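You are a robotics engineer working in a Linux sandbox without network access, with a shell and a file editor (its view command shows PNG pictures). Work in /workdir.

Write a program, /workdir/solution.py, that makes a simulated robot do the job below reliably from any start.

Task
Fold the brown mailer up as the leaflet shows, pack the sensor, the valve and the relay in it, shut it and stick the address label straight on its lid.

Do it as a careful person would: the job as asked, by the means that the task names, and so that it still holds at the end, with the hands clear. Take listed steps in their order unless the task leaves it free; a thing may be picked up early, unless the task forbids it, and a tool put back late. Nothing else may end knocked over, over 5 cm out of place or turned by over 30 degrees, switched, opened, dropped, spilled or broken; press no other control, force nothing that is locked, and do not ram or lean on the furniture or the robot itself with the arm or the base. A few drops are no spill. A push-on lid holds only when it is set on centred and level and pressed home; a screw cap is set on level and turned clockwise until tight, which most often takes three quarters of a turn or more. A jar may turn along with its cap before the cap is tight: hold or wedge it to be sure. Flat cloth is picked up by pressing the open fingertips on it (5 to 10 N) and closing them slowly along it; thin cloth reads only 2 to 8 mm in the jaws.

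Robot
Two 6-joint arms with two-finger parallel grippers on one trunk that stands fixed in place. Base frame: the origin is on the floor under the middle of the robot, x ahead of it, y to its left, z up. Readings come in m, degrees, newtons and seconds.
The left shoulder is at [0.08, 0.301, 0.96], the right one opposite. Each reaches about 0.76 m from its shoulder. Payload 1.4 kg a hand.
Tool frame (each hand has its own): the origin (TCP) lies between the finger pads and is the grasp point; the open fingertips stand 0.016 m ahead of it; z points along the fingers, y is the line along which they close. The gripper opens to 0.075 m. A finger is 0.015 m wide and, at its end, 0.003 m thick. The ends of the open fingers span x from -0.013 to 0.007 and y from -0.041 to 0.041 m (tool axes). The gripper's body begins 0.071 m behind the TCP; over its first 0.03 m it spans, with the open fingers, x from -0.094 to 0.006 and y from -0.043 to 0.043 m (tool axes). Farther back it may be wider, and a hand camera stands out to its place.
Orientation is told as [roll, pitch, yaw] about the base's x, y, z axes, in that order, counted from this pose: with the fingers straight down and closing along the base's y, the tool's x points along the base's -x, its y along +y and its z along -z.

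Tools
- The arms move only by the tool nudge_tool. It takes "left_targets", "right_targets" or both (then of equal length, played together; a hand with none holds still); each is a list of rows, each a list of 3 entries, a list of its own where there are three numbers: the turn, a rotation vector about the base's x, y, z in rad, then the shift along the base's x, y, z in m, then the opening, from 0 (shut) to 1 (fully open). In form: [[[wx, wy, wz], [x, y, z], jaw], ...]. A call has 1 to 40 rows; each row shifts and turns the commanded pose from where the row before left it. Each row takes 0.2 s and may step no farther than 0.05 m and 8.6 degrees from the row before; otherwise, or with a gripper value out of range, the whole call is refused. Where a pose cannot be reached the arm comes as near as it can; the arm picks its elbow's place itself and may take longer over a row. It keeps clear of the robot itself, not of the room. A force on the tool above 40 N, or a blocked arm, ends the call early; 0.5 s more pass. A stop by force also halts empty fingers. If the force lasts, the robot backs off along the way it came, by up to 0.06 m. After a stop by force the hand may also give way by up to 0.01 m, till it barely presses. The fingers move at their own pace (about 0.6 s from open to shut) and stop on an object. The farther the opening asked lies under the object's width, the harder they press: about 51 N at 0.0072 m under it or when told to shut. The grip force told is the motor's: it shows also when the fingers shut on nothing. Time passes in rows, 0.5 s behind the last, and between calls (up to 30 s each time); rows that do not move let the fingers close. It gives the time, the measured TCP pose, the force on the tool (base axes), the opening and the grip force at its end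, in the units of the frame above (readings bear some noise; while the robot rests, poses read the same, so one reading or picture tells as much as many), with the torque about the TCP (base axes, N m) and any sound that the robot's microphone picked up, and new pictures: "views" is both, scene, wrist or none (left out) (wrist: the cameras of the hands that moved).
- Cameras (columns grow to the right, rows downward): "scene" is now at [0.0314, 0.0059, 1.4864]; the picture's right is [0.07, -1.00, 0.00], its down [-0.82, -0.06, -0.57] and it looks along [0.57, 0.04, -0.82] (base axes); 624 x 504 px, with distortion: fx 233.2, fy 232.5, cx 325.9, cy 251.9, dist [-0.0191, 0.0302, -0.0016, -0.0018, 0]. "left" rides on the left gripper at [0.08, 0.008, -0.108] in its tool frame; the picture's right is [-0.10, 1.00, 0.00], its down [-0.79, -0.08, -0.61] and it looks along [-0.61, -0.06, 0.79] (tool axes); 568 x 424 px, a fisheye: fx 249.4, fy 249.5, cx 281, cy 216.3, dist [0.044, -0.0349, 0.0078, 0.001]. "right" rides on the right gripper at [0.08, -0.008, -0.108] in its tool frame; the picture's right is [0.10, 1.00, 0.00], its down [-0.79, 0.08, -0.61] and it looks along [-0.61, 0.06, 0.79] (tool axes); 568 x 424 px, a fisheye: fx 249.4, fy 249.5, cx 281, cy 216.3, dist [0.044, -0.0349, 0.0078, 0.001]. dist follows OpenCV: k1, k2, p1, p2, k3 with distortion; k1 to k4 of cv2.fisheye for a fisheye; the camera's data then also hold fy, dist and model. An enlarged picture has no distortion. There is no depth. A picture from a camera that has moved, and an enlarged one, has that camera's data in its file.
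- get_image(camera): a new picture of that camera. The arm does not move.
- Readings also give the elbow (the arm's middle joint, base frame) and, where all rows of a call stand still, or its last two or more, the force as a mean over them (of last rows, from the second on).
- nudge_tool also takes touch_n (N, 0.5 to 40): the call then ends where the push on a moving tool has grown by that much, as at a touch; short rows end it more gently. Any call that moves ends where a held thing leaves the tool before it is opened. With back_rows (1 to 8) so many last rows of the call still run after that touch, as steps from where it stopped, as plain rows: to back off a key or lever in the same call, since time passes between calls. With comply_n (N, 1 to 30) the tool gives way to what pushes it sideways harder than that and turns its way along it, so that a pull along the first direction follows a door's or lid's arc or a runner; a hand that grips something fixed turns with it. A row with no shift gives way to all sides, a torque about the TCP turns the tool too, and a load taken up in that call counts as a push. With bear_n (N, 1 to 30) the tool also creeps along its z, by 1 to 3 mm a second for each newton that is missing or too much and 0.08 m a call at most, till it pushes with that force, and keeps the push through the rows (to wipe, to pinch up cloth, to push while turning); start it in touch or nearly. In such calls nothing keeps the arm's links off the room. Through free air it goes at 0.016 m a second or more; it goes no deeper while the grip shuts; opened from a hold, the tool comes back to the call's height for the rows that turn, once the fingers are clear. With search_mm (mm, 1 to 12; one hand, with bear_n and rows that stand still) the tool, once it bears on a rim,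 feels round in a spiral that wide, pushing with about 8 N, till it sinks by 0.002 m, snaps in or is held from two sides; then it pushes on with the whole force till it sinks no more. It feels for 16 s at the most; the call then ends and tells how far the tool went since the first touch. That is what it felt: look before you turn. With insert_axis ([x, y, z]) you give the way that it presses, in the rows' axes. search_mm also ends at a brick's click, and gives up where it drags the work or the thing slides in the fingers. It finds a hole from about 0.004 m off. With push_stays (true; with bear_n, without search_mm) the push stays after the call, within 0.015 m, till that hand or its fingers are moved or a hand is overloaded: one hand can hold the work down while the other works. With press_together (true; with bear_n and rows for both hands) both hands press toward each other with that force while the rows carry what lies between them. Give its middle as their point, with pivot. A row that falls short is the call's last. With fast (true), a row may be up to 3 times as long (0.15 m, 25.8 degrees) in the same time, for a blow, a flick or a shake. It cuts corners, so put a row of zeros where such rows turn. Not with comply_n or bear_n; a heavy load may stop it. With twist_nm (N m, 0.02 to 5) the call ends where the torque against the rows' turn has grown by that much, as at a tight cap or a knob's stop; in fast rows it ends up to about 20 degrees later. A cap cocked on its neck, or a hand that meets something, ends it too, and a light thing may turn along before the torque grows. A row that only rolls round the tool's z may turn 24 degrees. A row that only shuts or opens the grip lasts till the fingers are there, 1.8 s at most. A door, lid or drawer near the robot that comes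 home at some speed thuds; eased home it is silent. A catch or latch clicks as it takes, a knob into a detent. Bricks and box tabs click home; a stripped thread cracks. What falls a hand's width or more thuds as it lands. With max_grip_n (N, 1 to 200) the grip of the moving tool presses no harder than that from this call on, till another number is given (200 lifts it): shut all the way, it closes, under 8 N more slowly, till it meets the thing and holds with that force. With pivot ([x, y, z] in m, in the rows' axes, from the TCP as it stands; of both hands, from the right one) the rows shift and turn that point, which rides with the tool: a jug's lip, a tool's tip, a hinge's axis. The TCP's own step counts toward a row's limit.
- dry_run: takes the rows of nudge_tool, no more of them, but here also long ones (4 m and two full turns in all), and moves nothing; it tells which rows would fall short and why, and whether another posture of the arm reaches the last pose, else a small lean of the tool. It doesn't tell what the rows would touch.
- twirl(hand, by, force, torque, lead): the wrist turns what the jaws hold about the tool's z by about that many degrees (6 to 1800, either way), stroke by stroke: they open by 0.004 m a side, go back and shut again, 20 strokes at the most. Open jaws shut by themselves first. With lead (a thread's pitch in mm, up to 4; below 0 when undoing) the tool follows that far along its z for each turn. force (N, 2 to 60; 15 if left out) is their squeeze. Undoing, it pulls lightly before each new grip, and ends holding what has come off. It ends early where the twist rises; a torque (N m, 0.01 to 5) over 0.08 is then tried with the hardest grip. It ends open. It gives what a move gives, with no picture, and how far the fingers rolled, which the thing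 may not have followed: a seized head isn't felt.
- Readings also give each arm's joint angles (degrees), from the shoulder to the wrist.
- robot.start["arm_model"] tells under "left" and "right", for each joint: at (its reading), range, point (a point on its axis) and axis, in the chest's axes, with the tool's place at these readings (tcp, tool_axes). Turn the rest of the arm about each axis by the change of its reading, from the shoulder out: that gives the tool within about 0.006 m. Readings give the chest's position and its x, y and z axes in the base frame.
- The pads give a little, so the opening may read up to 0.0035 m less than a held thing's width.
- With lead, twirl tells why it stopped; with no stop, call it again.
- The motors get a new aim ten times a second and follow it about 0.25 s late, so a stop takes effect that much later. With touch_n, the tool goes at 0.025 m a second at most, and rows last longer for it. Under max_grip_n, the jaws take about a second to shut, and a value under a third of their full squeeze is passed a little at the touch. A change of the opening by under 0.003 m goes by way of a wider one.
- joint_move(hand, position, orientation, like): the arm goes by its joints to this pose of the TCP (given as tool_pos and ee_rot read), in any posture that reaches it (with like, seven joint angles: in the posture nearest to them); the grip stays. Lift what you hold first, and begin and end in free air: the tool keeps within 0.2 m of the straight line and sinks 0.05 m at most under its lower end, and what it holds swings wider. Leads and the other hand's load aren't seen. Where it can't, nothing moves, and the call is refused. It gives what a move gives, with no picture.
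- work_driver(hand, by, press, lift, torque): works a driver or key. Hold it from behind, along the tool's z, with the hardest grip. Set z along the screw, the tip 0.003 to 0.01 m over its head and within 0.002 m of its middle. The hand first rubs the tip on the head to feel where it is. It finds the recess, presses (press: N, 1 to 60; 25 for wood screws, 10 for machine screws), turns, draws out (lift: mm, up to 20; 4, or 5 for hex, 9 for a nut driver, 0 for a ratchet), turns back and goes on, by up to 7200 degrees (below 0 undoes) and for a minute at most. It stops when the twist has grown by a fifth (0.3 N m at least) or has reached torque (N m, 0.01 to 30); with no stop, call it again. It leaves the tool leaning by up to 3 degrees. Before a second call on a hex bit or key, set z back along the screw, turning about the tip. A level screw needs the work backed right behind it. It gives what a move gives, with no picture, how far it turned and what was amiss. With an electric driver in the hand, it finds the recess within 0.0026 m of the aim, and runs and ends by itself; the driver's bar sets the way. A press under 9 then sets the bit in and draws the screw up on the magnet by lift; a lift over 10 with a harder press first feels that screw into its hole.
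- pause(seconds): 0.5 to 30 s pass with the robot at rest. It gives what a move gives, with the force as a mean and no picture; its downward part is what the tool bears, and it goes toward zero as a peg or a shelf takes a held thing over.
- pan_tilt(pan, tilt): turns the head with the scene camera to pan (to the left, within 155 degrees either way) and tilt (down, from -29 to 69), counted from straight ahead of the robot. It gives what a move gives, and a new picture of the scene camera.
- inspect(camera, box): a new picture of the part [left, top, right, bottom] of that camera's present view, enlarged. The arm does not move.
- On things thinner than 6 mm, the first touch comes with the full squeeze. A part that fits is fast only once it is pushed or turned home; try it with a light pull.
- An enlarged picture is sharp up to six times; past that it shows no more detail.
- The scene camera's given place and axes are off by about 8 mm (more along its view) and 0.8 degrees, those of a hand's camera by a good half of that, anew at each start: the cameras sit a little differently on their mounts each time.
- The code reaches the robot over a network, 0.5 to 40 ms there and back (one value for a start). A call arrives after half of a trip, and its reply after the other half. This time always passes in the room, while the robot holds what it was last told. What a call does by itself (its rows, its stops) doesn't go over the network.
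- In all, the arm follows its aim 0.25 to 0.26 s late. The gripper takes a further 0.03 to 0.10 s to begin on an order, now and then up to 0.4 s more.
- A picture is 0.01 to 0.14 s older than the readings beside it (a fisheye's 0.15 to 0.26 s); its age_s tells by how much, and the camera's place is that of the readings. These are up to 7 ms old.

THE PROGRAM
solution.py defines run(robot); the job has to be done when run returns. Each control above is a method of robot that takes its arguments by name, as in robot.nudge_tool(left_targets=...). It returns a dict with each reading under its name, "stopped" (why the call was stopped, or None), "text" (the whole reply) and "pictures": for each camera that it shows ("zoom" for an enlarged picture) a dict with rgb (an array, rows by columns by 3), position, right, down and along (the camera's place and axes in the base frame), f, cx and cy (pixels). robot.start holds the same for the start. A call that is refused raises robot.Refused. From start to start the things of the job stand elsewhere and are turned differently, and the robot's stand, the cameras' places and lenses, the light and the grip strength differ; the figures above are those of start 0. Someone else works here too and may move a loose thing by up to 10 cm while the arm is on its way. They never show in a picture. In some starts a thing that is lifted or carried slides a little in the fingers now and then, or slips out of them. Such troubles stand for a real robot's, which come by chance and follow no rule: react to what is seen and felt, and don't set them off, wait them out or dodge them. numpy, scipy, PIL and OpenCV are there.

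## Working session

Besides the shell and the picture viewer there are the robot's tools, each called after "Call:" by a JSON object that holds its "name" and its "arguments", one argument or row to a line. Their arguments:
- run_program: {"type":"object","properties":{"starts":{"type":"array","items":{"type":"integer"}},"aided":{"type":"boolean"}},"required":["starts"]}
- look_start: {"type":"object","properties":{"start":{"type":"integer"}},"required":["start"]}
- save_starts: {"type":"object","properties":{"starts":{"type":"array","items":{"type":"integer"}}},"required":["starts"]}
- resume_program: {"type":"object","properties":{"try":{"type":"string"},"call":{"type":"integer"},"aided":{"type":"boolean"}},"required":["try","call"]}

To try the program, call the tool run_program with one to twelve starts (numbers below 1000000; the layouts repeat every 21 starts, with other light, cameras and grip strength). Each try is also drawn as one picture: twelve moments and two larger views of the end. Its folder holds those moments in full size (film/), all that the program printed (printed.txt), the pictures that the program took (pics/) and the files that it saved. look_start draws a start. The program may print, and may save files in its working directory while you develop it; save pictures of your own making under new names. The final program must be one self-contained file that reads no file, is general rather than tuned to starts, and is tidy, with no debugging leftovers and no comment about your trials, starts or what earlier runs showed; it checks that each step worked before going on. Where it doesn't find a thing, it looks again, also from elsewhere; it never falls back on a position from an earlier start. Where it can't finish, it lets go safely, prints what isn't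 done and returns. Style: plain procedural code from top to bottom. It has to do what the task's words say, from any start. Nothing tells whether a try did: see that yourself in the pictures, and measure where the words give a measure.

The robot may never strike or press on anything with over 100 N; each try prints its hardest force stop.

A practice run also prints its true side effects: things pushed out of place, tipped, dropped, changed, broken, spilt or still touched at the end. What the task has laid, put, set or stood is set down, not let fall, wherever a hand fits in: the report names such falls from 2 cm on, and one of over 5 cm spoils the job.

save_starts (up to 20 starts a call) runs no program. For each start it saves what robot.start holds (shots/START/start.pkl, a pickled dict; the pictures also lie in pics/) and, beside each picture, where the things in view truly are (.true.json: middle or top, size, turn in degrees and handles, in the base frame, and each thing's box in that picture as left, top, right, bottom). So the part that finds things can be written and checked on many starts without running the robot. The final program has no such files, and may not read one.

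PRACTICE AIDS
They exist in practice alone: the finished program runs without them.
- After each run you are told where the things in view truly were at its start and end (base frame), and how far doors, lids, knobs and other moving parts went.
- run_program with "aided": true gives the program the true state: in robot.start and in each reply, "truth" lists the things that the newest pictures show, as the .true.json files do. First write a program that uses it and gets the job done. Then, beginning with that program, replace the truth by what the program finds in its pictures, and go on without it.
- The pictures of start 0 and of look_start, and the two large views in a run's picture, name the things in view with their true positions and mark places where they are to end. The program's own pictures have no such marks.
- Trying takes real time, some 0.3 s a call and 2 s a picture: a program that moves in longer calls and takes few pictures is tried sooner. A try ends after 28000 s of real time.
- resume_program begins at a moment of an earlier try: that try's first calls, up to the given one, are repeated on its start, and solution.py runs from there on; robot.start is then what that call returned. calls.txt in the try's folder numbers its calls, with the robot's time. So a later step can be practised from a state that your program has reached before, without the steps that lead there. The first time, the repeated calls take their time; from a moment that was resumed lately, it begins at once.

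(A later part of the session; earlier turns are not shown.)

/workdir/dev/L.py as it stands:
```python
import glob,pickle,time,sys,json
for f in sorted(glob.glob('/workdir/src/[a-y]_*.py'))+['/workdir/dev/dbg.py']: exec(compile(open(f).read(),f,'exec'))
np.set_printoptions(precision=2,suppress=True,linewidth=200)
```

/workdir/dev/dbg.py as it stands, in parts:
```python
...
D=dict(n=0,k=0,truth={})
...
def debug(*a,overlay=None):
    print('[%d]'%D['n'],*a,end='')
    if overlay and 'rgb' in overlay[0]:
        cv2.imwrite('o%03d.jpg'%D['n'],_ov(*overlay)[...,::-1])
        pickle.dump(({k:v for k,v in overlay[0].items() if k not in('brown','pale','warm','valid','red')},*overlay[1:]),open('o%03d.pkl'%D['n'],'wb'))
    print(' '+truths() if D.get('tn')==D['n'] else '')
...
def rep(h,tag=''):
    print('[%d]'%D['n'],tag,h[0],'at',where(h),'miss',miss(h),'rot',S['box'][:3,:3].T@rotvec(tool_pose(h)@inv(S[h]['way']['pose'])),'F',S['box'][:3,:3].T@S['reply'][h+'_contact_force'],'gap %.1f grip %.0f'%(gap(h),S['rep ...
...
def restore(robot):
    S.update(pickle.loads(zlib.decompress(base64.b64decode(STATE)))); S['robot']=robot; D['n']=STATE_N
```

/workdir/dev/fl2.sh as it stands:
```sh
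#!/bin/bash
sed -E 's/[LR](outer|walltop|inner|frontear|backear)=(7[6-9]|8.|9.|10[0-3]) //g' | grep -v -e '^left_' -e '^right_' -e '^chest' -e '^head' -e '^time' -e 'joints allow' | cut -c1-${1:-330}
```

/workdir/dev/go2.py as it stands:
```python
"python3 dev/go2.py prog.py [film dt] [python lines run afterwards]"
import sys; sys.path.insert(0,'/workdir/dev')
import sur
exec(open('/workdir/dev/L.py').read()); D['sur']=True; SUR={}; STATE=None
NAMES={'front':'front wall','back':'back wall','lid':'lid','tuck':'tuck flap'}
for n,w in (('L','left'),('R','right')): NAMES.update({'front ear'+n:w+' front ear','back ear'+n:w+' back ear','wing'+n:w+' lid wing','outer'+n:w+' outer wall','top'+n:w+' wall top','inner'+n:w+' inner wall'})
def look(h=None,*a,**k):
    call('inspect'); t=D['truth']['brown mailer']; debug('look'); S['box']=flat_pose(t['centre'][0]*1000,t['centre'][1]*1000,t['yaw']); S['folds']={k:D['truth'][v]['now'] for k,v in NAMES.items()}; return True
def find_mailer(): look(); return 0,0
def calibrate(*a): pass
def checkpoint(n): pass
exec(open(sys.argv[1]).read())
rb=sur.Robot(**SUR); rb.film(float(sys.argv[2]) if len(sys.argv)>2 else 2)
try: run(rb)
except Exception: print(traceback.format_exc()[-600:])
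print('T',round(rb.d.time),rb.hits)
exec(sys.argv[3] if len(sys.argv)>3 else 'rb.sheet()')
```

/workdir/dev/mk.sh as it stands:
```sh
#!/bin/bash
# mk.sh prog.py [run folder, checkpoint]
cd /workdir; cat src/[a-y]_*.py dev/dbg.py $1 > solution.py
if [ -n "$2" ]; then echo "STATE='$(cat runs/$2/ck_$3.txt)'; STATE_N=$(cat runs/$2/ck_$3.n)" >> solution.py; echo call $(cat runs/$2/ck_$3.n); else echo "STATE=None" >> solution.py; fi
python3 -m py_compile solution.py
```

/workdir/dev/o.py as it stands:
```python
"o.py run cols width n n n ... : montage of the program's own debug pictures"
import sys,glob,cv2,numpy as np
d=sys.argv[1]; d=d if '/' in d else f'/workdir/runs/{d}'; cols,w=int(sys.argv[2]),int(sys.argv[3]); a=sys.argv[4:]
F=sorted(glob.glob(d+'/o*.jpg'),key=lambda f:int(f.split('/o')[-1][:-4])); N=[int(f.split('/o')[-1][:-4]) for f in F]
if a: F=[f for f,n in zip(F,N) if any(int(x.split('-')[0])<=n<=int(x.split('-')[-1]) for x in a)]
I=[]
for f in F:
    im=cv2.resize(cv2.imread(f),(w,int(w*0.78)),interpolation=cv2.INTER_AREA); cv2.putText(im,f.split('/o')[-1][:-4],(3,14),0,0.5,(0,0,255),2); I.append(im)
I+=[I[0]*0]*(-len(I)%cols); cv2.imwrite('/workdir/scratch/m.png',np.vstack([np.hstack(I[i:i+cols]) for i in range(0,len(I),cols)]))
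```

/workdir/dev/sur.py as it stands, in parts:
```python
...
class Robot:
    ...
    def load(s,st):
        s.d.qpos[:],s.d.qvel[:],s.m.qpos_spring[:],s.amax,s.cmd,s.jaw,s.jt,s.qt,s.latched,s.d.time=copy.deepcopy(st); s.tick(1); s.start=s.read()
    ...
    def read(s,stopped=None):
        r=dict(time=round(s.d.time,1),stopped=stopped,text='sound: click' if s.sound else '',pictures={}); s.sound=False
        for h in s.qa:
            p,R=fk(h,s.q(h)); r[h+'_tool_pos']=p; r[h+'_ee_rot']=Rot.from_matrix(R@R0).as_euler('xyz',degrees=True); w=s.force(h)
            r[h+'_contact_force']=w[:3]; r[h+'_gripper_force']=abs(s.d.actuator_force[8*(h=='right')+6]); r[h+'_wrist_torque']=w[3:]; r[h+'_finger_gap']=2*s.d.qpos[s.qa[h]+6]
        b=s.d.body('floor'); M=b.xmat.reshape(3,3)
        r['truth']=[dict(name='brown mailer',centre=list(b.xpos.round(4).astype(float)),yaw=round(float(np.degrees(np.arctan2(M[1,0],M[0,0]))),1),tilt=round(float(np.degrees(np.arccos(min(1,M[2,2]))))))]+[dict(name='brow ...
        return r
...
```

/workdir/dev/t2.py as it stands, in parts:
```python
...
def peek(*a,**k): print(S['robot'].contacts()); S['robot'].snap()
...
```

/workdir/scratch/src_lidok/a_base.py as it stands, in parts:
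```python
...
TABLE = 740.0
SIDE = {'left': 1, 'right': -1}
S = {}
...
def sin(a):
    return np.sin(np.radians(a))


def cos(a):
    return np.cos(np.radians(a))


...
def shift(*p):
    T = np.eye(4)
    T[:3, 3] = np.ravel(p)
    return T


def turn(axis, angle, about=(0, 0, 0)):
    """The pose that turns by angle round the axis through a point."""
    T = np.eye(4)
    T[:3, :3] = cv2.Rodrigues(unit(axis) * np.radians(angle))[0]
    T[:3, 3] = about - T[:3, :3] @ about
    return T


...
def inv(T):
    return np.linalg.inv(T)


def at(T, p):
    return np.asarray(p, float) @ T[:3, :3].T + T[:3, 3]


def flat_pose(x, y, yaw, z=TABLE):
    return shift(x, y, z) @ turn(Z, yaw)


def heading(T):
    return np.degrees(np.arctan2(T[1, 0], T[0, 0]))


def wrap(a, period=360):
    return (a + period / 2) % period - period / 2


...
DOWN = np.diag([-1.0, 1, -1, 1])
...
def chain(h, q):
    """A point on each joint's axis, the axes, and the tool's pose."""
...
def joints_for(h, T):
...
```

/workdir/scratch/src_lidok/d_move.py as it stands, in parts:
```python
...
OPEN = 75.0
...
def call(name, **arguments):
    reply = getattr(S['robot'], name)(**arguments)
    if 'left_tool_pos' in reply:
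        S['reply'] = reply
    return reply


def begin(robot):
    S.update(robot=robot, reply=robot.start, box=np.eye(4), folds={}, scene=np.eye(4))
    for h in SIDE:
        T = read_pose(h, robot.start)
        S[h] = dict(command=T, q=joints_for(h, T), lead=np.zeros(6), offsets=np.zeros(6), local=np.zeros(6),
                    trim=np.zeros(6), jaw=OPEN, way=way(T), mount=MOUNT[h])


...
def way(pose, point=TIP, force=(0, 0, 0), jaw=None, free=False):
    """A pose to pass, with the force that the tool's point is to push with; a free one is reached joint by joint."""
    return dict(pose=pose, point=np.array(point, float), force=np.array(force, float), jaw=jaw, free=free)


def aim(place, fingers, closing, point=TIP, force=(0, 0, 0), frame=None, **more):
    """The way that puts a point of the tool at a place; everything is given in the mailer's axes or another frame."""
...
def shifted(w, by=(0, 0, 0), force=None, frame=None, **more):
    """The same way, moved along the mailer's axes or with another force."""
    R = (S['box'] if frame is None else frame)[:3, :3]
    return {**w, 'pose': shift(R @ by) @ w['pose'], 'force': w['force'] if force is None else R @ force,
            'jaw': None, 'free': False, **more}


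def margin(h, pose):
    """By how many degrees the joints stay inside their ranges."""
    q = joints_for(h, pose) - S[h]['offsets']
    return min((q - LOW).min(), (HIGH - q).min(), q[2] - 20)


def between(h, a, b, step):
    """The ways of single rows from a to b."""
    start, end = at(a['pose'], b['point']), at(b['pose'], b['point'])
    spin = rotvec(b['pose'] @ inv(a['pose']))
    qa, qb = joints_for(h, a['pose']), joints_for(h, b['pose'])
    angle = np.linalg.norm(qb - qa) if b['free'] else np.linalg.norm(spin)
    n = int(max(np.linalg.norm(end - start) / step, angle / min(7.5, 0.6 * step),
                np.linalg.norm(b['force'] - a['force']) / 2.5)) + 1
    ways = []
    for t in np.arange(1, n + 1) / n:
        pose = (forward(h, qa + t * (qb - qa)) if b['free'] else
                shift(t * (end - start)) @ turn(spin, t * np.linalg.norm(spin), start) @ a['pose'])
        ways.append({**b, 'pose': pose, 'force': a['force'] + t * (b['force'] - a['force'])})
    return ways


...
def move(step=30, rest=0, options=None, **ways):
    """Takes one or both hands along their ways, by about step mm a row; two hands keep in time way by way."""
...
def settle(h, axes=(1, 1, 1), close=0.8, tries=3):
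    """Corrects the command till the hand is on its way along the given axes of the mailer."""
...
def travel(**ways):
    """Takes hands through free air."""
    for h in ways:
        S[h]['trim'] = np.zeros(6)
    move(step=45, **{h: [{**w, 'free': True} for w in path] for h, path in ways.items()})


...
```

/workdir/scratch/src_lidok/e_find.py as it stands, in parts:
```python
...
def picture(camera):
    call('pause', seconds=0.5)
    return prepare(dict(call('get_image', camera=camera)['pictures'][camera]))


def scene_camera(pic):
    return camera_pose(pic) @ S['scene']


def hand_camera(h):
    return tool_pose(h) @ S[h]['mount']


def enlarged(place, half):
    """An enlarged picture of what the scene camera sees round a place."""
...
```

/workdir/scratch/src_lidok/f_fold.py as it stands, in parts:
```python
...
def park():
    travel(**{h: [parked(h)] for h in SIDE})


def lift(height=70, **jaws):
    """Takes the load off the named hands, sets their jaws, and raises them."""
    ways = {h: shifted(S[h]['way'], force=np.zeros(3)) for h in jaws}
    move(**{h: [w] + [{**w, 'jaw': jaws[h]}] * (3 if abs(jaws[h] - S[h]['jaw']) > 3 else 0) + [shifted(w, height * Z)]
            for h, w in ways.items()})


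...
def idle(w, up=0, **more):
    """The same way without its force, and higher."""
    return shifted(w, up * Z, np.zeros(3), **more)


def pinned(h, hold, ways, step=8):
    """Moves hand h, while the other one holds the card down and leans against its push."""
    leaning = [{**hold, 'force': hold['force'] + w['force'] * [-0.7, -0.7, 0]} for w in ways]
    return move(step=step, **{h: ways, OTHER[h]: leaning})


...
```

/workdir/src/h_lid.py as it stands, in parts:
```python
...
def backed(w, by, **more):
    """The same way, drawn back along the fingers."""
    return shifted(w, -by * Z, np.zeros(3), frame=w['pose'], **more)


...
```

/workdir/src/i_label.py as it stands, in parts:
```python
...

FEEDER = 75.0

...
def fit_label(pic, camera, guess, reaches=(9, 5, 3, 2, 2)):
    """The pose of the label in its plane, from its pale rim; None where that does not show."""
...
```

View /workdir/scratch/m.png

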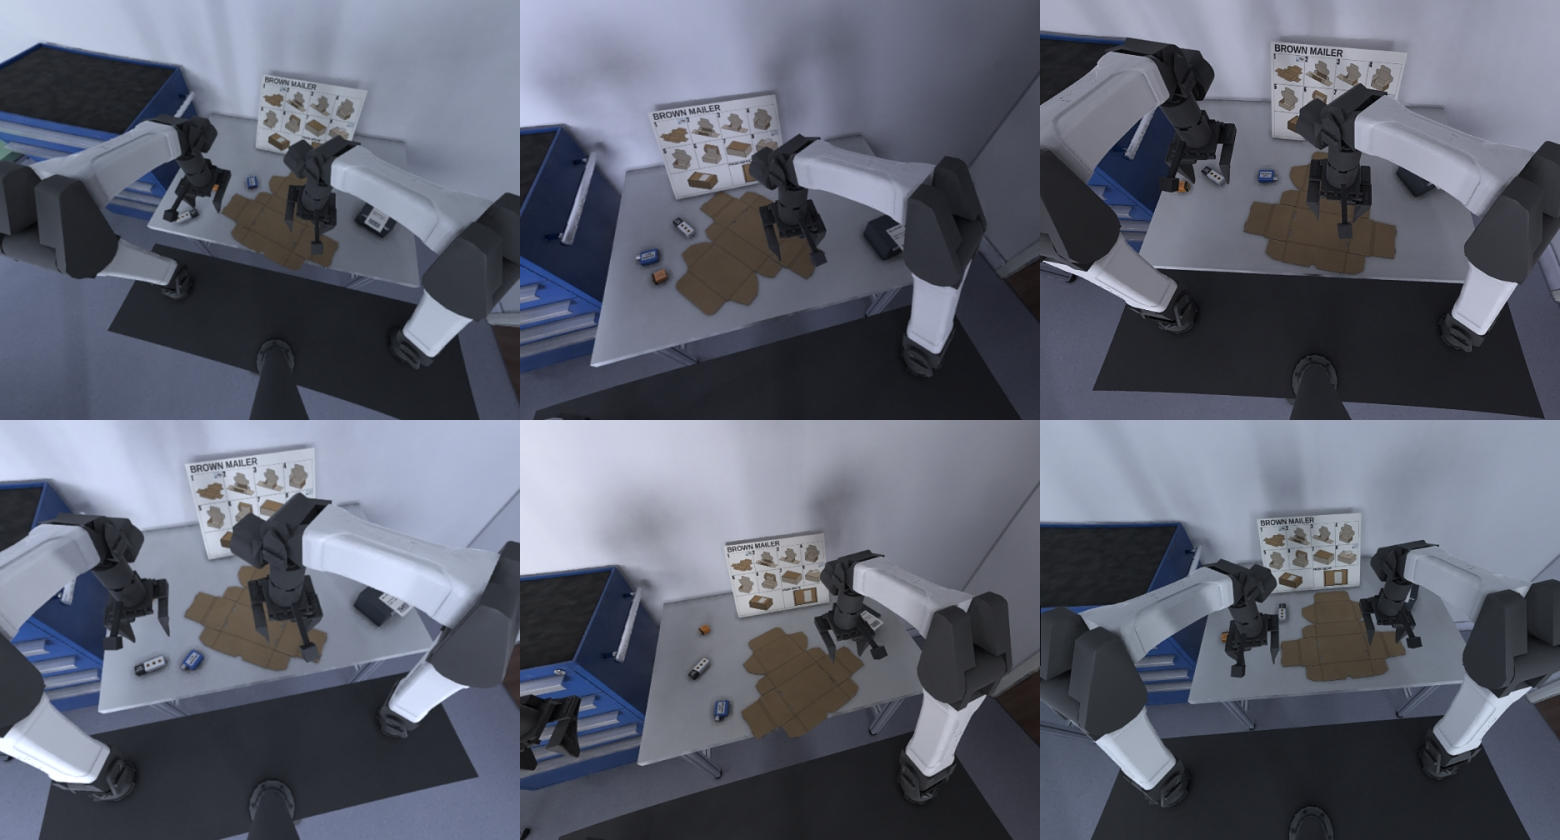

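```bash
cd /workdir; cat > dev/e29.py <<'E'
def lab():
    t=D['truth'].get('address label'); return t and (np.array(t['centre'])*1000,t['yaw'],t['tilt'],t['size'],t['foot_top_z'])
def run(robot):
    restore(robot)
    L=flat_pose(521,-364,-22,815)
    travel(right=[way(shift(250,-480,1000)@DOWN)])
    p=enlarged(L[:3,3],130); L=fit_label(p,scene_camera(p),L)
    g=lambda up,jaw=None: aim([-35,0,up],[0.12,0,-1],Y,frame=L,jaw=jaw)
    travel(right=[g(90,OPEN),g(25)]); settle('right')
    p=picture('right'); cv2.imwrite('o1.jpg',p['rgb'][...,::-1]); L2=fit_label(p,hand_camera('right'),L); L=L if L2 is None else L2
    move(step=8,right=[g(-4)]); settle('right'); peek('open','right'); print(lab())
    for jaw in(63,60,58,56,52):
        move(rest=2,options=dict(max_grip_n=4),right=[g(-4,jaw)]); rep('right',jaw); peek(jaw,'right'); print(lab())
    for up in(5,20,50):
        move(step=6,right=[g(up)]); rep('right',up); peek(up,'right'); print(lab())
    p=enlarged(L[:3,3]+[0,0,50],130); cv2.imwrite('o999.jpg',p['rgb'][...,::-1])
E
dev/mk.sh dev/e29.py 052_start1 shut
```

```text
call 310
```

Call:
{"name": "resume_program", "arguments": {
  "try": "052_start1",
  "call": 310,
  "aided": true
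}}

```text
start 1: the program ran to its end; ended at 600 s after 39 calls; force stops 0; side effects: parcel label is still touched; picture: runs/054_start1/film.png
truly, at the start (base frame, m): brown mailer middle [0.411, 0.009, 0.741], turned -79.0 degrees; sensor middle [0.532, 0.277, 0.748], turned 169.0 degrees; brown mailer inside top [0.415, 0.01, 0.743], turned -79.0 degrees; valve middle [0.412, 0.402, 0.749], turned -170.0 degrees; relay middle [0.496, 0.401, 0.75], turned -95.0 degrees; address label middle [0.513, -0.358, 0.815], turned -112.0 degrees; brown mailer left inner wall middle [0.375, 0.203, 0.741], turned to 0.0 degrees (shut 90.0, open 0.0); brown mailer left wall top middle [0.381, 0.168, 0.741], turned to 0.0 degrees (shut 90.0, open 0.0); brown mailer left outer wall middle [0.388, 0.133, 0.741], turned to -0.0 degrees (shut 90.0, open 0.0); brown mailer left front ear middle [0.301, 0.107, 0.741], turned to -0.0 degrees (shut 90.0, open 0.0); brown mailer left back ear middle [0.478, 0.14, 0.741], turned to 0.0 degrees (shut 90.0, open 0.0); label feeder middle [0.548, -0.372, 0.777], turned -112.0 degrees; brown mailer left lid wing middle [0.57, 0.147, 0.741], turned to 0.0 degrees (shut 90.0, open 0.0); brown mailer front wall middle [0.321, -0.008, 0.741], turned to 0.0 degrees (shut 90.0, open 0.0); brown mailer right inner wall middle [0.447, -0.185, 0.741], turned to 0.0 degrees (shut 90.0, open 0.0); brown mailer back wall middle [0.501, 0.026, 0.741], turned to -0.0 degrees (shut 90.0, open 0.0)
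truly, at the end (base frame, m): brown mailer middle [0.38, -0.002, 0.741], turned -86.0 degrees; sensor middle [0.532, 0.277, 0.748], turned 169.0 degrees; valve middle [0.412, 0.402, 0.749], turned -170.0 degrees; relay middle [0.496, 0.401, 0.75], turned -95.0 degrees; address label middle [0.525, -0.359, 0.846], turned -119.0 degrees; label feeder middle [0.548, -0.372, 0.777], turned -112.0 degrees; brown mailer right wall top middle [0.387, -0.092, 0.807], turned to 82.1 degrees (shut 90.0, open 0.0); brown mailer right outer wall middle [0.387, -0.095, 0.774], turned to 89.6 degrees (shut 90.0, open 0.0); brown mailer right inner wall middle [0.387, -0.088, 0.775], turned to 97.2 degrees (shut 90.0, open 0.0); brown mailer right lid wing middle [0.387, -0.083, 0.78], turned to 92.1 degrees (shut 90.0, open 0.0); brown mailer lid middle [0.381, -0.002, 0.804], turned to 91.7 degrees (shut 90.0, open 0.0); brown mailer back wall middle [0.439, 0.002, 0.774], turned to 90.6 degrees (shut 90.0, open 0.0); brown mailer left wall top middle [0.374, 0.088, 0.807], turned to 80.5 degrees (shut 90.0, open 0.0); brown mailer left outer wall middle [0.374, 0.091, 0.774], turned to 89.6 degrees (shut 90.0, open 0.0); brown mailer front wall middle [0.321, -0.006, 0.774], turned to 89.5 degrees (shut 90.0, open 0.0); brown mailer left inner wall middle [0.374, 0.084, 0.776], turned to 98.8 degrees (shut 90.0, open 0.0)
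truly, parts that move: brown mailer left inner wall turns from 90 (shut) to 0 (open) degrees: 0 at the start, 0 to 98.8 on the way, 98.8 at the end; brown mailer left wall top turns from 90 (shut) to 0 (open) degrees: 0 at the start, 0 to 80.5 on the way, 80.5 at the end; brown mailer left outer wall turns from 90 (shut) to 0 (open) degrees: -0 at the start, -0 to 89.6 on the way, 89.6 at the end; brown mailer left front ear turns from 90 (shut) to 0 (open) degrees: -0 at the start, -0 to 89.5 on the way, 89.5 at the end; brown mailer left back ear turns from 90 (shut) to 0 (open) degrees: 0 at the start, 0 to 0 on the way, 0 at the end; brown mailer left lid wing turns from 90 (shut) to 0 (open) degrees: 0 at the start, 0 to 91 on the way, 91 at the end; brown mailer front wall turns from 90 (shut) to 0 (open) degrees: 0 at the start, 0 to 89.5 on the way, 89.5 at the end; brown mailer right inner wall turns from 90 (shut) to 0 (open) degrees: 0 at the start, 0 to 97.2 on the way, 97.2 at the end
ot [-0.4  0.3  0.2] F [ 0.2 -2.8  0.9] gap 63.0 grip 0
[327] 63 | Rwalltop=82 Router=90 Rinner=97 lid=92 Lwalltop=80 front=90 Louter=90 Linner=99 box[-9. -9.  1.] y2 t0
(array([ 513., -358.,  815.]), -112.0, 0, [0.06, 0.09, 0.0], [0.814, 0.816])
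[328] 60 r at [344.6  78.7  71.5] miss [-0.9 -0.8  0.5] rot [-0.6  0.   0.1] F [ 1.7 -2.9  0. ] gap 60.0 grip 1
[330] 60 | Rwalltop=82 Router=90 Rinner=97 lid=92 Lwalltop=80 front=90 Louter=90 Linner=99 box[-9. -9.  1.] y2 t0
(array([ 513., -358.,  815.]), -112.0, 0, [0.06, 0.09, 0.0], [0.814, 0.816])
[331] 58 r at [344.6  78.7  71.5] miss [-0.9 -0.8  0.5] rot [-0.6  0.   0.1] F [ 0.3 -3.1  2.5] gap 60.0 grip 6
[333] 58 | Rwalltop=82 Router=90 Rinner=97 lid=92 Lwalltop=80 front=90 Louter=90 Linner=99 box[-9. -9.  1.] y2 t0
(array([ 513., -358.,  815.]), -112.0, 0, [0.06, 0.09, 0.0], [0.814, 0.816])
  ! 334 ['stopped in row 3 (right hand): the held thing left the tool; the commanded pose is now the measured one']
[334] 56 r at [344.6  80.2  72.3] miss [-0.9  0.7  1.3] rot [-0.3  0.2  0.1] F [0.  0.  0.3] gap 55.0 grip 0
[336] 56 | Rwalltop=82 Router=90 Rinner=97 lid=92 Lwalltop=80 front=90 Louter=90 Linner=99 box[-9. -9.  1.] y2 t0
(array([ 514., -358.,  825.]), -112.0, 24, [0.06, 0.09, 0.0], [0.815, 0.836])
[337] 52 r at [343.4  80.4  72. ] miss [-2.2  0.9  1. ] rot [-0.2  0.4  0.1] F [1.  1.1 0.7] gap 52.2 grip 0
[339] 52 | Rwalltop=82 Router=90 Rinner=97 lid=92 Lwalltop=80 front=90 Louter=90 Linner=99 box[-9. -9.  1.] y2 t0
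(array([ 515., -359.,  829.]), -112.0, 31, [0.06, 0.09, 0.0], [0.815, 0.844])
[340] 5 r at [342.8  79.   74.8] miss [-2.8 -0.6 -5.2] rot [-0.5  0.5  0.1] F [ 1.1  0.3 -0.2] gap 52.2 grip 0
[342] 5 | Rwalltop=82 Router=90 Rinner=97 lid=92 Lwalltop=80 front=90 Louter=90 Linner=99 box[-9. -9.  1.] y2 t0
(array([ 515., -360.,  833.]), -112.0, 35, [0.06, 0.09, 0.0], [0.815, 0.852])
[343] 20 r at [342.8  80.1  90. ] miss [-2.8  0.6 -5. ] rot [-0.1  0.5  0.1] F [ 1.1 -0.5 -0.3] gap 52.2 grip 0
[345] 20 | Rwalltop=82 Router=90 Rinner=97 lid=92 Lwalltop=80 front=90 Louter=90 Linner=99 box[-9. -9.  1.] y2 t0
(array([ 521., -362.,  840.]), -112.0, 45, [0.06, 0.09, 0.0], [0.815, 0.865])
[346] 50 r at [342.6  81.3 120.3] miss [-2.9  1.7 -4.7] rot [-0.1  0.5  0.2] F [-0.4 -0.1 -1.4] gap 52.2 grip 0
[348] 50 | Rwalltop=82 Router=90 Rinner=97 Rlidwing=92 lid=92 back=91 Lwalltop=80 Louter=90 front=90 Linner=99 box[-9. -9.  1.] y2 t0
(array([ 525., -359.,  846.]), -119.0, 43, [0.06, 0.09, 0.0], [0.815, 0.878])
```

```bash
cd /workdir; python3 dev/o.py 054_start1 4 390; cat runs/054_start1/printed.txt | cut -d'|' -f1 | head -12
```

```text
[312] label [ 513.3 -365.7  815. ] -23.6 60 
[318] label [ 515.6 -366.1  815. ] -23.3 60 
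[324] open 
(array([ 513., -358.,  815.]), -112.0, 0, [0.06, 0.09, 0.0], [0.814, 0.816])
[325] 63 r at [343.4  79.8  71.6] miss [-2.2  0.2  0.6] rot [-0.4  0.3  0.2] F [ 0.2 -2.8  0.9] gap 63.0 grip 0
[327] 63 
(array([ 513., -358.,  815.]), -112.0, 0, [0.06, 0.09, 0.0], [0.814, 0.816])
[328] 60 r at [344.6  78.7  71.5] miss [-0.9 -0.8  0.5] rot [-0.6  0.   0.1] F [ 1.7 -2.9  0. ] gap 60.0 grip 1
[330] 60 
(array([ 513., -358.,  815.]), -112.0, 0, [0.06, 0.09, 0.0], [0.814, 0.816])
[331] 58 r at [344.6  78.7  71.5] miss [-0.9 -0.8  0.5] rot [-0.6  0.   0.1] F [ 0.3 -3.1  2.5] gap 60.0 grip 6
[333] 58 
```

View /workdir/scratch/m.png

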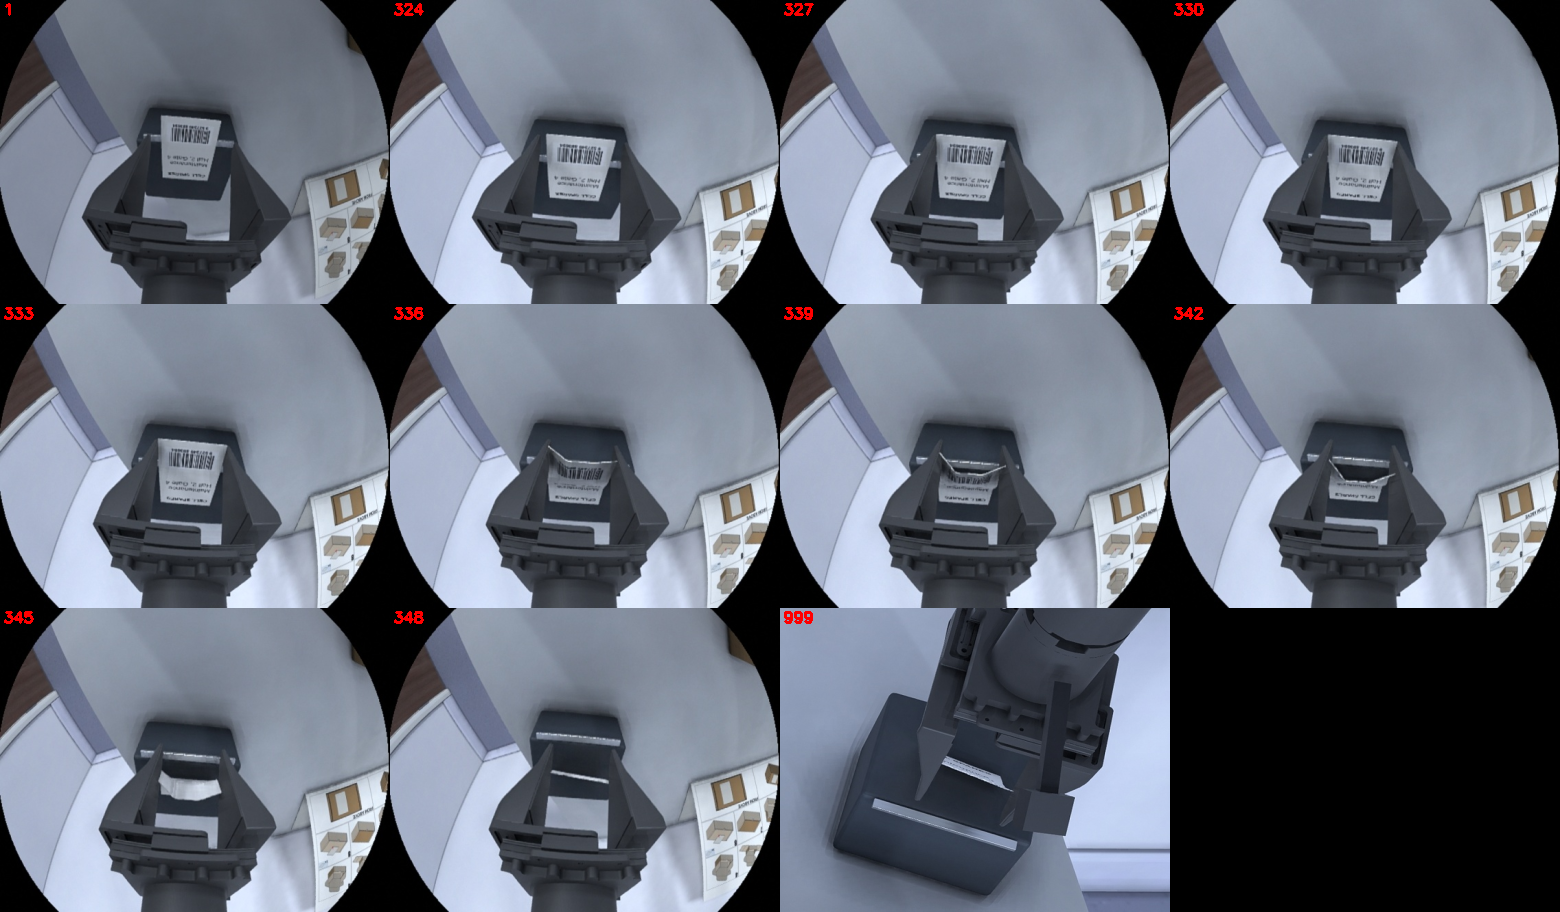

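```bash
cd /workdir; cat > dev/lay.py <<'E'
LAY={}
for n in range(20):
    T=json.load(open(glob.glob(f'/workdir/shots/{n}/pics/*scene*.true.json')[0])); T=T if isinstance(T,list) else T.get('things',T)
    LAY[n]={t['name']:t for t in T}
def P(n,k,dy=0): t=LAY[n][k]; return flat_pose(t['centre'][0]*1000,t['centre'][1]*1000,t['yaw']+dy,t['centre'][2]*1000)
E
cat > /tmp/t.py <<'E'
exec(open('/workdir/dev/L.py').read()); exec(open('/workdir/dev/lay.py').read())
for h in SIDE: S[h]=dict(offsets=np.zeros(6))
def pinch(L,b,g,sg,up=0): return aim([0,0,0],[cos(g),sin(g),0],sg*Z,frame=L@shift(-27,0,up)@turn(Y,b))
def ok(w,h='right'):
    if margin(h,w['pose'])<4: return False
    Pn=chain(h,joints_for(h,w['pose']))[0]; pts=np.vstack([Pn[3:5],at(w['pose'],[[88,0,-120],[-96,45,-70],[-96,-45,-70]])])
    return all(p[2]>765 and (abs(p[1])>230 or p[0]>(205 if p[2]<1010 else 185)) for p in pts)
G=[(g,sg) for sg in(1,-1) for g in(-20,0,20,40,60)]
print('   ',G)
for n in range(20):
    L=P(n,'address label',90)
    print('%2d'%n,''.join('%9d'%next((b for b in range(0,91,3) if ok(pinch(L,b,g,sg)) and ok(pinch(L,b,g,sg,30))),99) for g,sg in G),L[:2,3],round(heading(L)))
for b in((385,0,-88),(410,0,-88),(400,-40,-88),(400,30,-88),(450,0,-88),(450,-30,-60)):
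    L=flat_pose(*b)@flat_pose(18,0,90,68)
    print('bx',''.join('%9d'%next((b for b in range(0,91,3) if ok(pinch(L,b,g,sg)) and ok(pinch(L,b,g,sg,30))),99) for g,sg in G),b)
E
python3 /tmp/t.py
```

```text
    [(-20, 1), (0, 1), (20, 1), (40, 1), (60, 1), (-20, -1), (0, -1), (20, -1), (40, -1), (60, -1)]
 0        99       15       24       27       78        3        6       18       27       33 [ 511. -193.] -21
 1        15       21       21       18       78        9       18       24       24       18 [ 513. -358.] -22
 2        99       99       33       36       78        6       12       33       36       39 [ 435. -265.] -26
 3        24        9        6       27       99       99       99        3       99       99 [ 356. -446.] 12
 4         6        0        6       99       99       15        6       99       99       99 [ 576. -438.] 27
 5         6        0        9       99       99       15        6       99       99       99 [ 546. -409.] 36
 6        18       12        3        0       99       15       15       12        3       99 [ 571. -378.] 7
 7        18        6        6       99       99       24       15        3       99       99 [ 506. -354.] 30
 8         9        6       21       99       99       99       99       99       99       99 [ 413. -461.] 31
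 9        15       15       12        3        0        9       15       15       12        6 [ 569. -414.] -15
10        18       12        6        0       99       18       18       12        3       99 [ 558. -380.] 8
11        18       24       21       15        6        9       18       24       24       15 [ 506. -389.] -23
12         9        6       24       99       99       99       99       99       99       99 [ 389. -476.] 30
13        12       15       15        9        0        3        9       15       15       12 [ 588. -373.] -22
14        21        9        6       33       99       27       99       99       99       99 [ 462. -415.] 20
15         3        0        6       99       99       12        3       99       99       99 [ 589. -462.] 27
16         6       15       21       24       78        3        6       15       24       30 [ 533. -230.] -25
17        21       18       12        3       99       18       21       18        9       99 [ 492. -490.] -15
18        12        3       12       99       99       99       99       99       99       99 [ 465. -396.] 37
19         3        6        3        0        0        0        0        6        6        0 [ 656. -424.] -26
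bx        99       99       99       33       99       21       42       48       48       39 (385, 0, -88)
bx        99       99       33       30       99        9       33       39       39       36 (410, 0, -88)
bx        99       99       39       33       87       15       39       45       45       39 (400, -40, -88)
bx        99       99       99       30       99        9       36       42       42       36 (400, 30, -88)
bx        99       15       21       24       99        3        6       18       24       30 (450, 0, -88)
bx        21       21       18       15       87       15       21       21       18        6 (450, -30, -60)
```

```bash
cd /workdir; cat >> src/i_label.py <<'E'


def by_label(label, grasp, pitch, **more):
    """The way of the right hand that pinches the label's free end, which is bent up by the pitch."""
    slant, sign = grasp
    return aim([0, 0, 0], [cos(slant), sin(slant), 0], sign * Z, frame=label @ shift(PINCH - 45, 0, 0) @ turn(Y, pitch), **more)


def least_pitch(label, grasp):
    """The flattest pitch at which the arm can make that pinch, and from 40 mm higher too."""
    for pitch in range(24, 60, 3):
        if all(roomy('right', by_label(label @ shift(*p), grasp, pitch)['pose']) for p in ((0, 0, 0), (-25, 0, 30), (10, 0, 60))):
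            return pitch
    return 99


def on_the_lid():
    """The pose that the label is to have, as the leaflet shows it."""
    return S['box'] @ flat_pose(18, 0, 90, 68)


def take_label(label):
    """Pinches the label's free end and peels it off the feeder; returns how it is held."""
    grasp = min(((slant, sign) for sign in (1, -1) for slant in (20, 10, 30, 0, 40, -10)),
                key=lambda g: least_pitch(label, g) + 1.5 * least_pitch(on_the_lid(), g))
    pitch = least_pitch(label, grasp)
    debug('grasp', grasp, pitch, least_pitch(on_the_lid(), grasp))
    w = by_label(label, grasp, pitch)
    travel(right=[shifted(backed(w, 35), 90 * Z, jaw=36), backed(w, 35)])
    settle('right', close=2)
    move(step=8, right=[backed(w, 0)])
    settle('right')
    peek('open', c=at(inv(S['box']), label[:3, 3]), half=130)
    move(rest=2, right=[{**w, 'jaw': 0}])
    rep('right'); peek('shut', c=at(inv(S['box']), label[:3, 3]), half=130)
    move(step=6, right=[by_label(label @ shift(x, 0, z), grasp, pitch) for x, z in ((2, 15), (7, 32), (14, 50), (14, 90))])
    peek('lifted', c=at(inv(S['box']), label[:3, 3]), half=130)
    return grasp


def lay_label(grasp):
    """Sets the label's far edge on the lid, and lays the label down from there."""
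    goal, free = on_the_lid(), 90 - PINCH
    pitch = least_pitch(goal, grasp)

    def held(height, above=0):
        return by_label(goal @ shift(free - np.sqrt(free ** 2 - height ** 2), 0, height + above), grasp, pitch)

    touch = free * sin(pitch)
    travel(right=[held(touch, 70), held(touch, 14)])
    settle('right')
    pic = enlarged(goal[:3, 3], 130)
    meant = goal @ shift(45, 0, 14) @ turn(Y, pitch) @ shift(-45, 0, 0)
    seen = fit_label(pic, scene_camera(pic), meant)
    peek('hover', c=(0, 0, 68), half=130)
    debug('off', (inv(meant) @ seen)[:2, 3], heading(inv(meant) @ seen))
    fix = meant @ inv(seen) @ held(touch, 14)['pose']
    fix = inv(held(touch, 14)['pose']) @ fix
    down = [{**w, 'pose': w['pose'] @ fix} for w in [held(touch, 14), held(touch, 4)] + [held(h) for h in np.linspace(touch, 6, 5)]]
    move(right=down[:1])
    settle('right')
    move(step=4, right=down[1:4])
    peek('touch', c=(0, 0, 68), half=130)
    move(step=4, right=down[3:])
    rep('right'); peek('laid', c=(0, 0, 68), half=130)
    hold = aim([14, 22, 68], [sin(40), 0.15, -cos(40)], -X, force=-8 * Z, jaw=0)
    travel(left=[shifted(idle(hold, 70), -40 * X, jaw=0), idle(hold, 15)])
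    move(step=6, left=[idle(hold), hold])
    move(step=4, right=[{**down[-1], 'jaw': 10}] * 2 + [shifted(down[-1], -12 * Y)])
    peek('going', c=(0, 0, 68), half=130)
    move(step=5, right=[shifted(down[-1], [0, -30, 2]), shifted(down[-1], [10, -35, 50])])
    lift(30, left=0)
    peek('gone', c=(0, 0, 68), half=130)


def rub_label():
    """Rubs the label on, stroke beside stroke, while the left hand holds the mailer."""
    hold = aim([-50, 0, 68], [sin(45), 0.15, -cos(45)], -X, force=-12 * Z, jaw=0)

    def rubbing(x, y, up=0, force=(0, 0, 0)):
        return aim([18 + x, y, 68 + up], [-0.1, -0.05, -1], -Y, force=force, jaw=0)

    move(step=12, left=[idle(hold, 20), idle(hold), hold])
    travel(right=[rubbing(0, 0, 70), rubbing(0, 40, 12)])
    settle('right', close=2)
    for x in (0, -13, 13, -26, 26):
        pinned('right', hold, [rubbing(x, 43, 12), rubbing(x, 43), rubbing(x, 43, 0, [0, 0, -4]), rubbing(x, 40, 0, [0, -2, -4]),
                               rubbing(x, -47, 0, [0, -2, -4]), rubbing(x, -47), rubbing(x, -47, 12)], 12)
    lift(left=0, right=0)
    park()
E
sed -i 's/^FEEDER = 75.0/FEEDER = 75.0  # its height\nPINCH = 18  # how much of the label goes between the fingers/' src/i_label.py
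python3 - <<'E'
s=open('/workdir/src/d_move.py').read()
s=s.replace('''def between(h''','''def roomy(h, pose):
    """Whether the arm takes a pose with room to spare at its joints, over the table and before the trunk."""
    outmost = np.vstack([chain(h, joints_for(h, pose))[0][3:5], at(pose, [[88, 0, -120], [-96, 45, -70], [-96, -45, -70]])])
    return margin(h, pose) > 4 and all(z > TABLE + 25 and (abs(y) > 230 or x > (205 if z < 1010 else 185)) for x, y, z in outmost)


def between(h''')
open('/workdir/src/d_move.py','w').write(s)
E
cat > dev/e29.py <<'E'
def lab():
    t=D['truth'].get('address label'); return t and (np.array(t['centre'])*1000,t['yaw'],t['tilt'],t['size'],t['foot_top_z'])
_t=truths
def truths():
    t=D['truth'].get('address label'); b=D['truth'].get('brown mailer')
    if b: D['B']=flat_pose(b['centre'][0]*1000,b['centre'][1]*1000,b['yaw'])
    return '| label %s yaw %.0f tilt %d z %s box %s'%(at(inv(D['B']),np.array(t['centre'])*1000),wrap(t['yaw']-heading(D['B'])),t['tilt'],t['foot_top_z'],D['B'][:2,3]) if t and 'B' in D else ''
def run(robot):
    restore(robot); look(moved=4)
    L=flat_pose(521,-364,-22,815)
    travel(right=[way(shift(250,-480,1000)@DOWN)])
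    p=enlarged(L[:3,3],130); L=fit_label(p,scene_camera(p),L)
    g=take_label(L); lay_label(g); checkpoint('laid'); rub_label(); peek('end',c=(0,0,68),half=130)
E
cat > dev/t29.py <<'E'
A={'front wall':90,'back wall':90,'lid':91,'tuck flap':89}
for n in('left','right'): A.update({n+' '+k:90 for k in('back ear','front ear','outer wall','wall top','inner wall','lid wing')})
SUR=dict(pose=(0.388,-0.009,-87),angles=A,mu_f=0.8,mu_c=0.45)
def enlarged(*a): call('inspect')
def scene_camera(p): pass
def fit_label(p,c,g): return g
def run(robot):
    begin(robot); look(); park(); travel(right=[way(shift(250,-480,1000)@DOWN)])
    g=take_label(flat_pose(513,-365,-23,815)); lay_label(g); rub_label()
E
python3 dev/go2.py dev/t29.py 1.5 "rb.sheet(views=((0,50),),n=24,cols=6,W=260,H=220,sc=400,c=(0.39,-0.15,0.87))" | dev/fl2.sh 300 | grep -e grasp -e '^T' -e Err -e line; dev/mk.sh dev/e29.py 052_start1 shut
```

```text
[3] grasp (40, 1) 24 42 | front=90 back=90 lid=92 tuckflap=89 Llidwing=90 Rlidwing=90 box[0. 0. 2.] y-0 t0
T 80 {'right finger / right wall top': (8.0, 31), 'left palm / right palm': (16.5, 66), 'left palm / right finger': (3.4, 68)}
call 310
```

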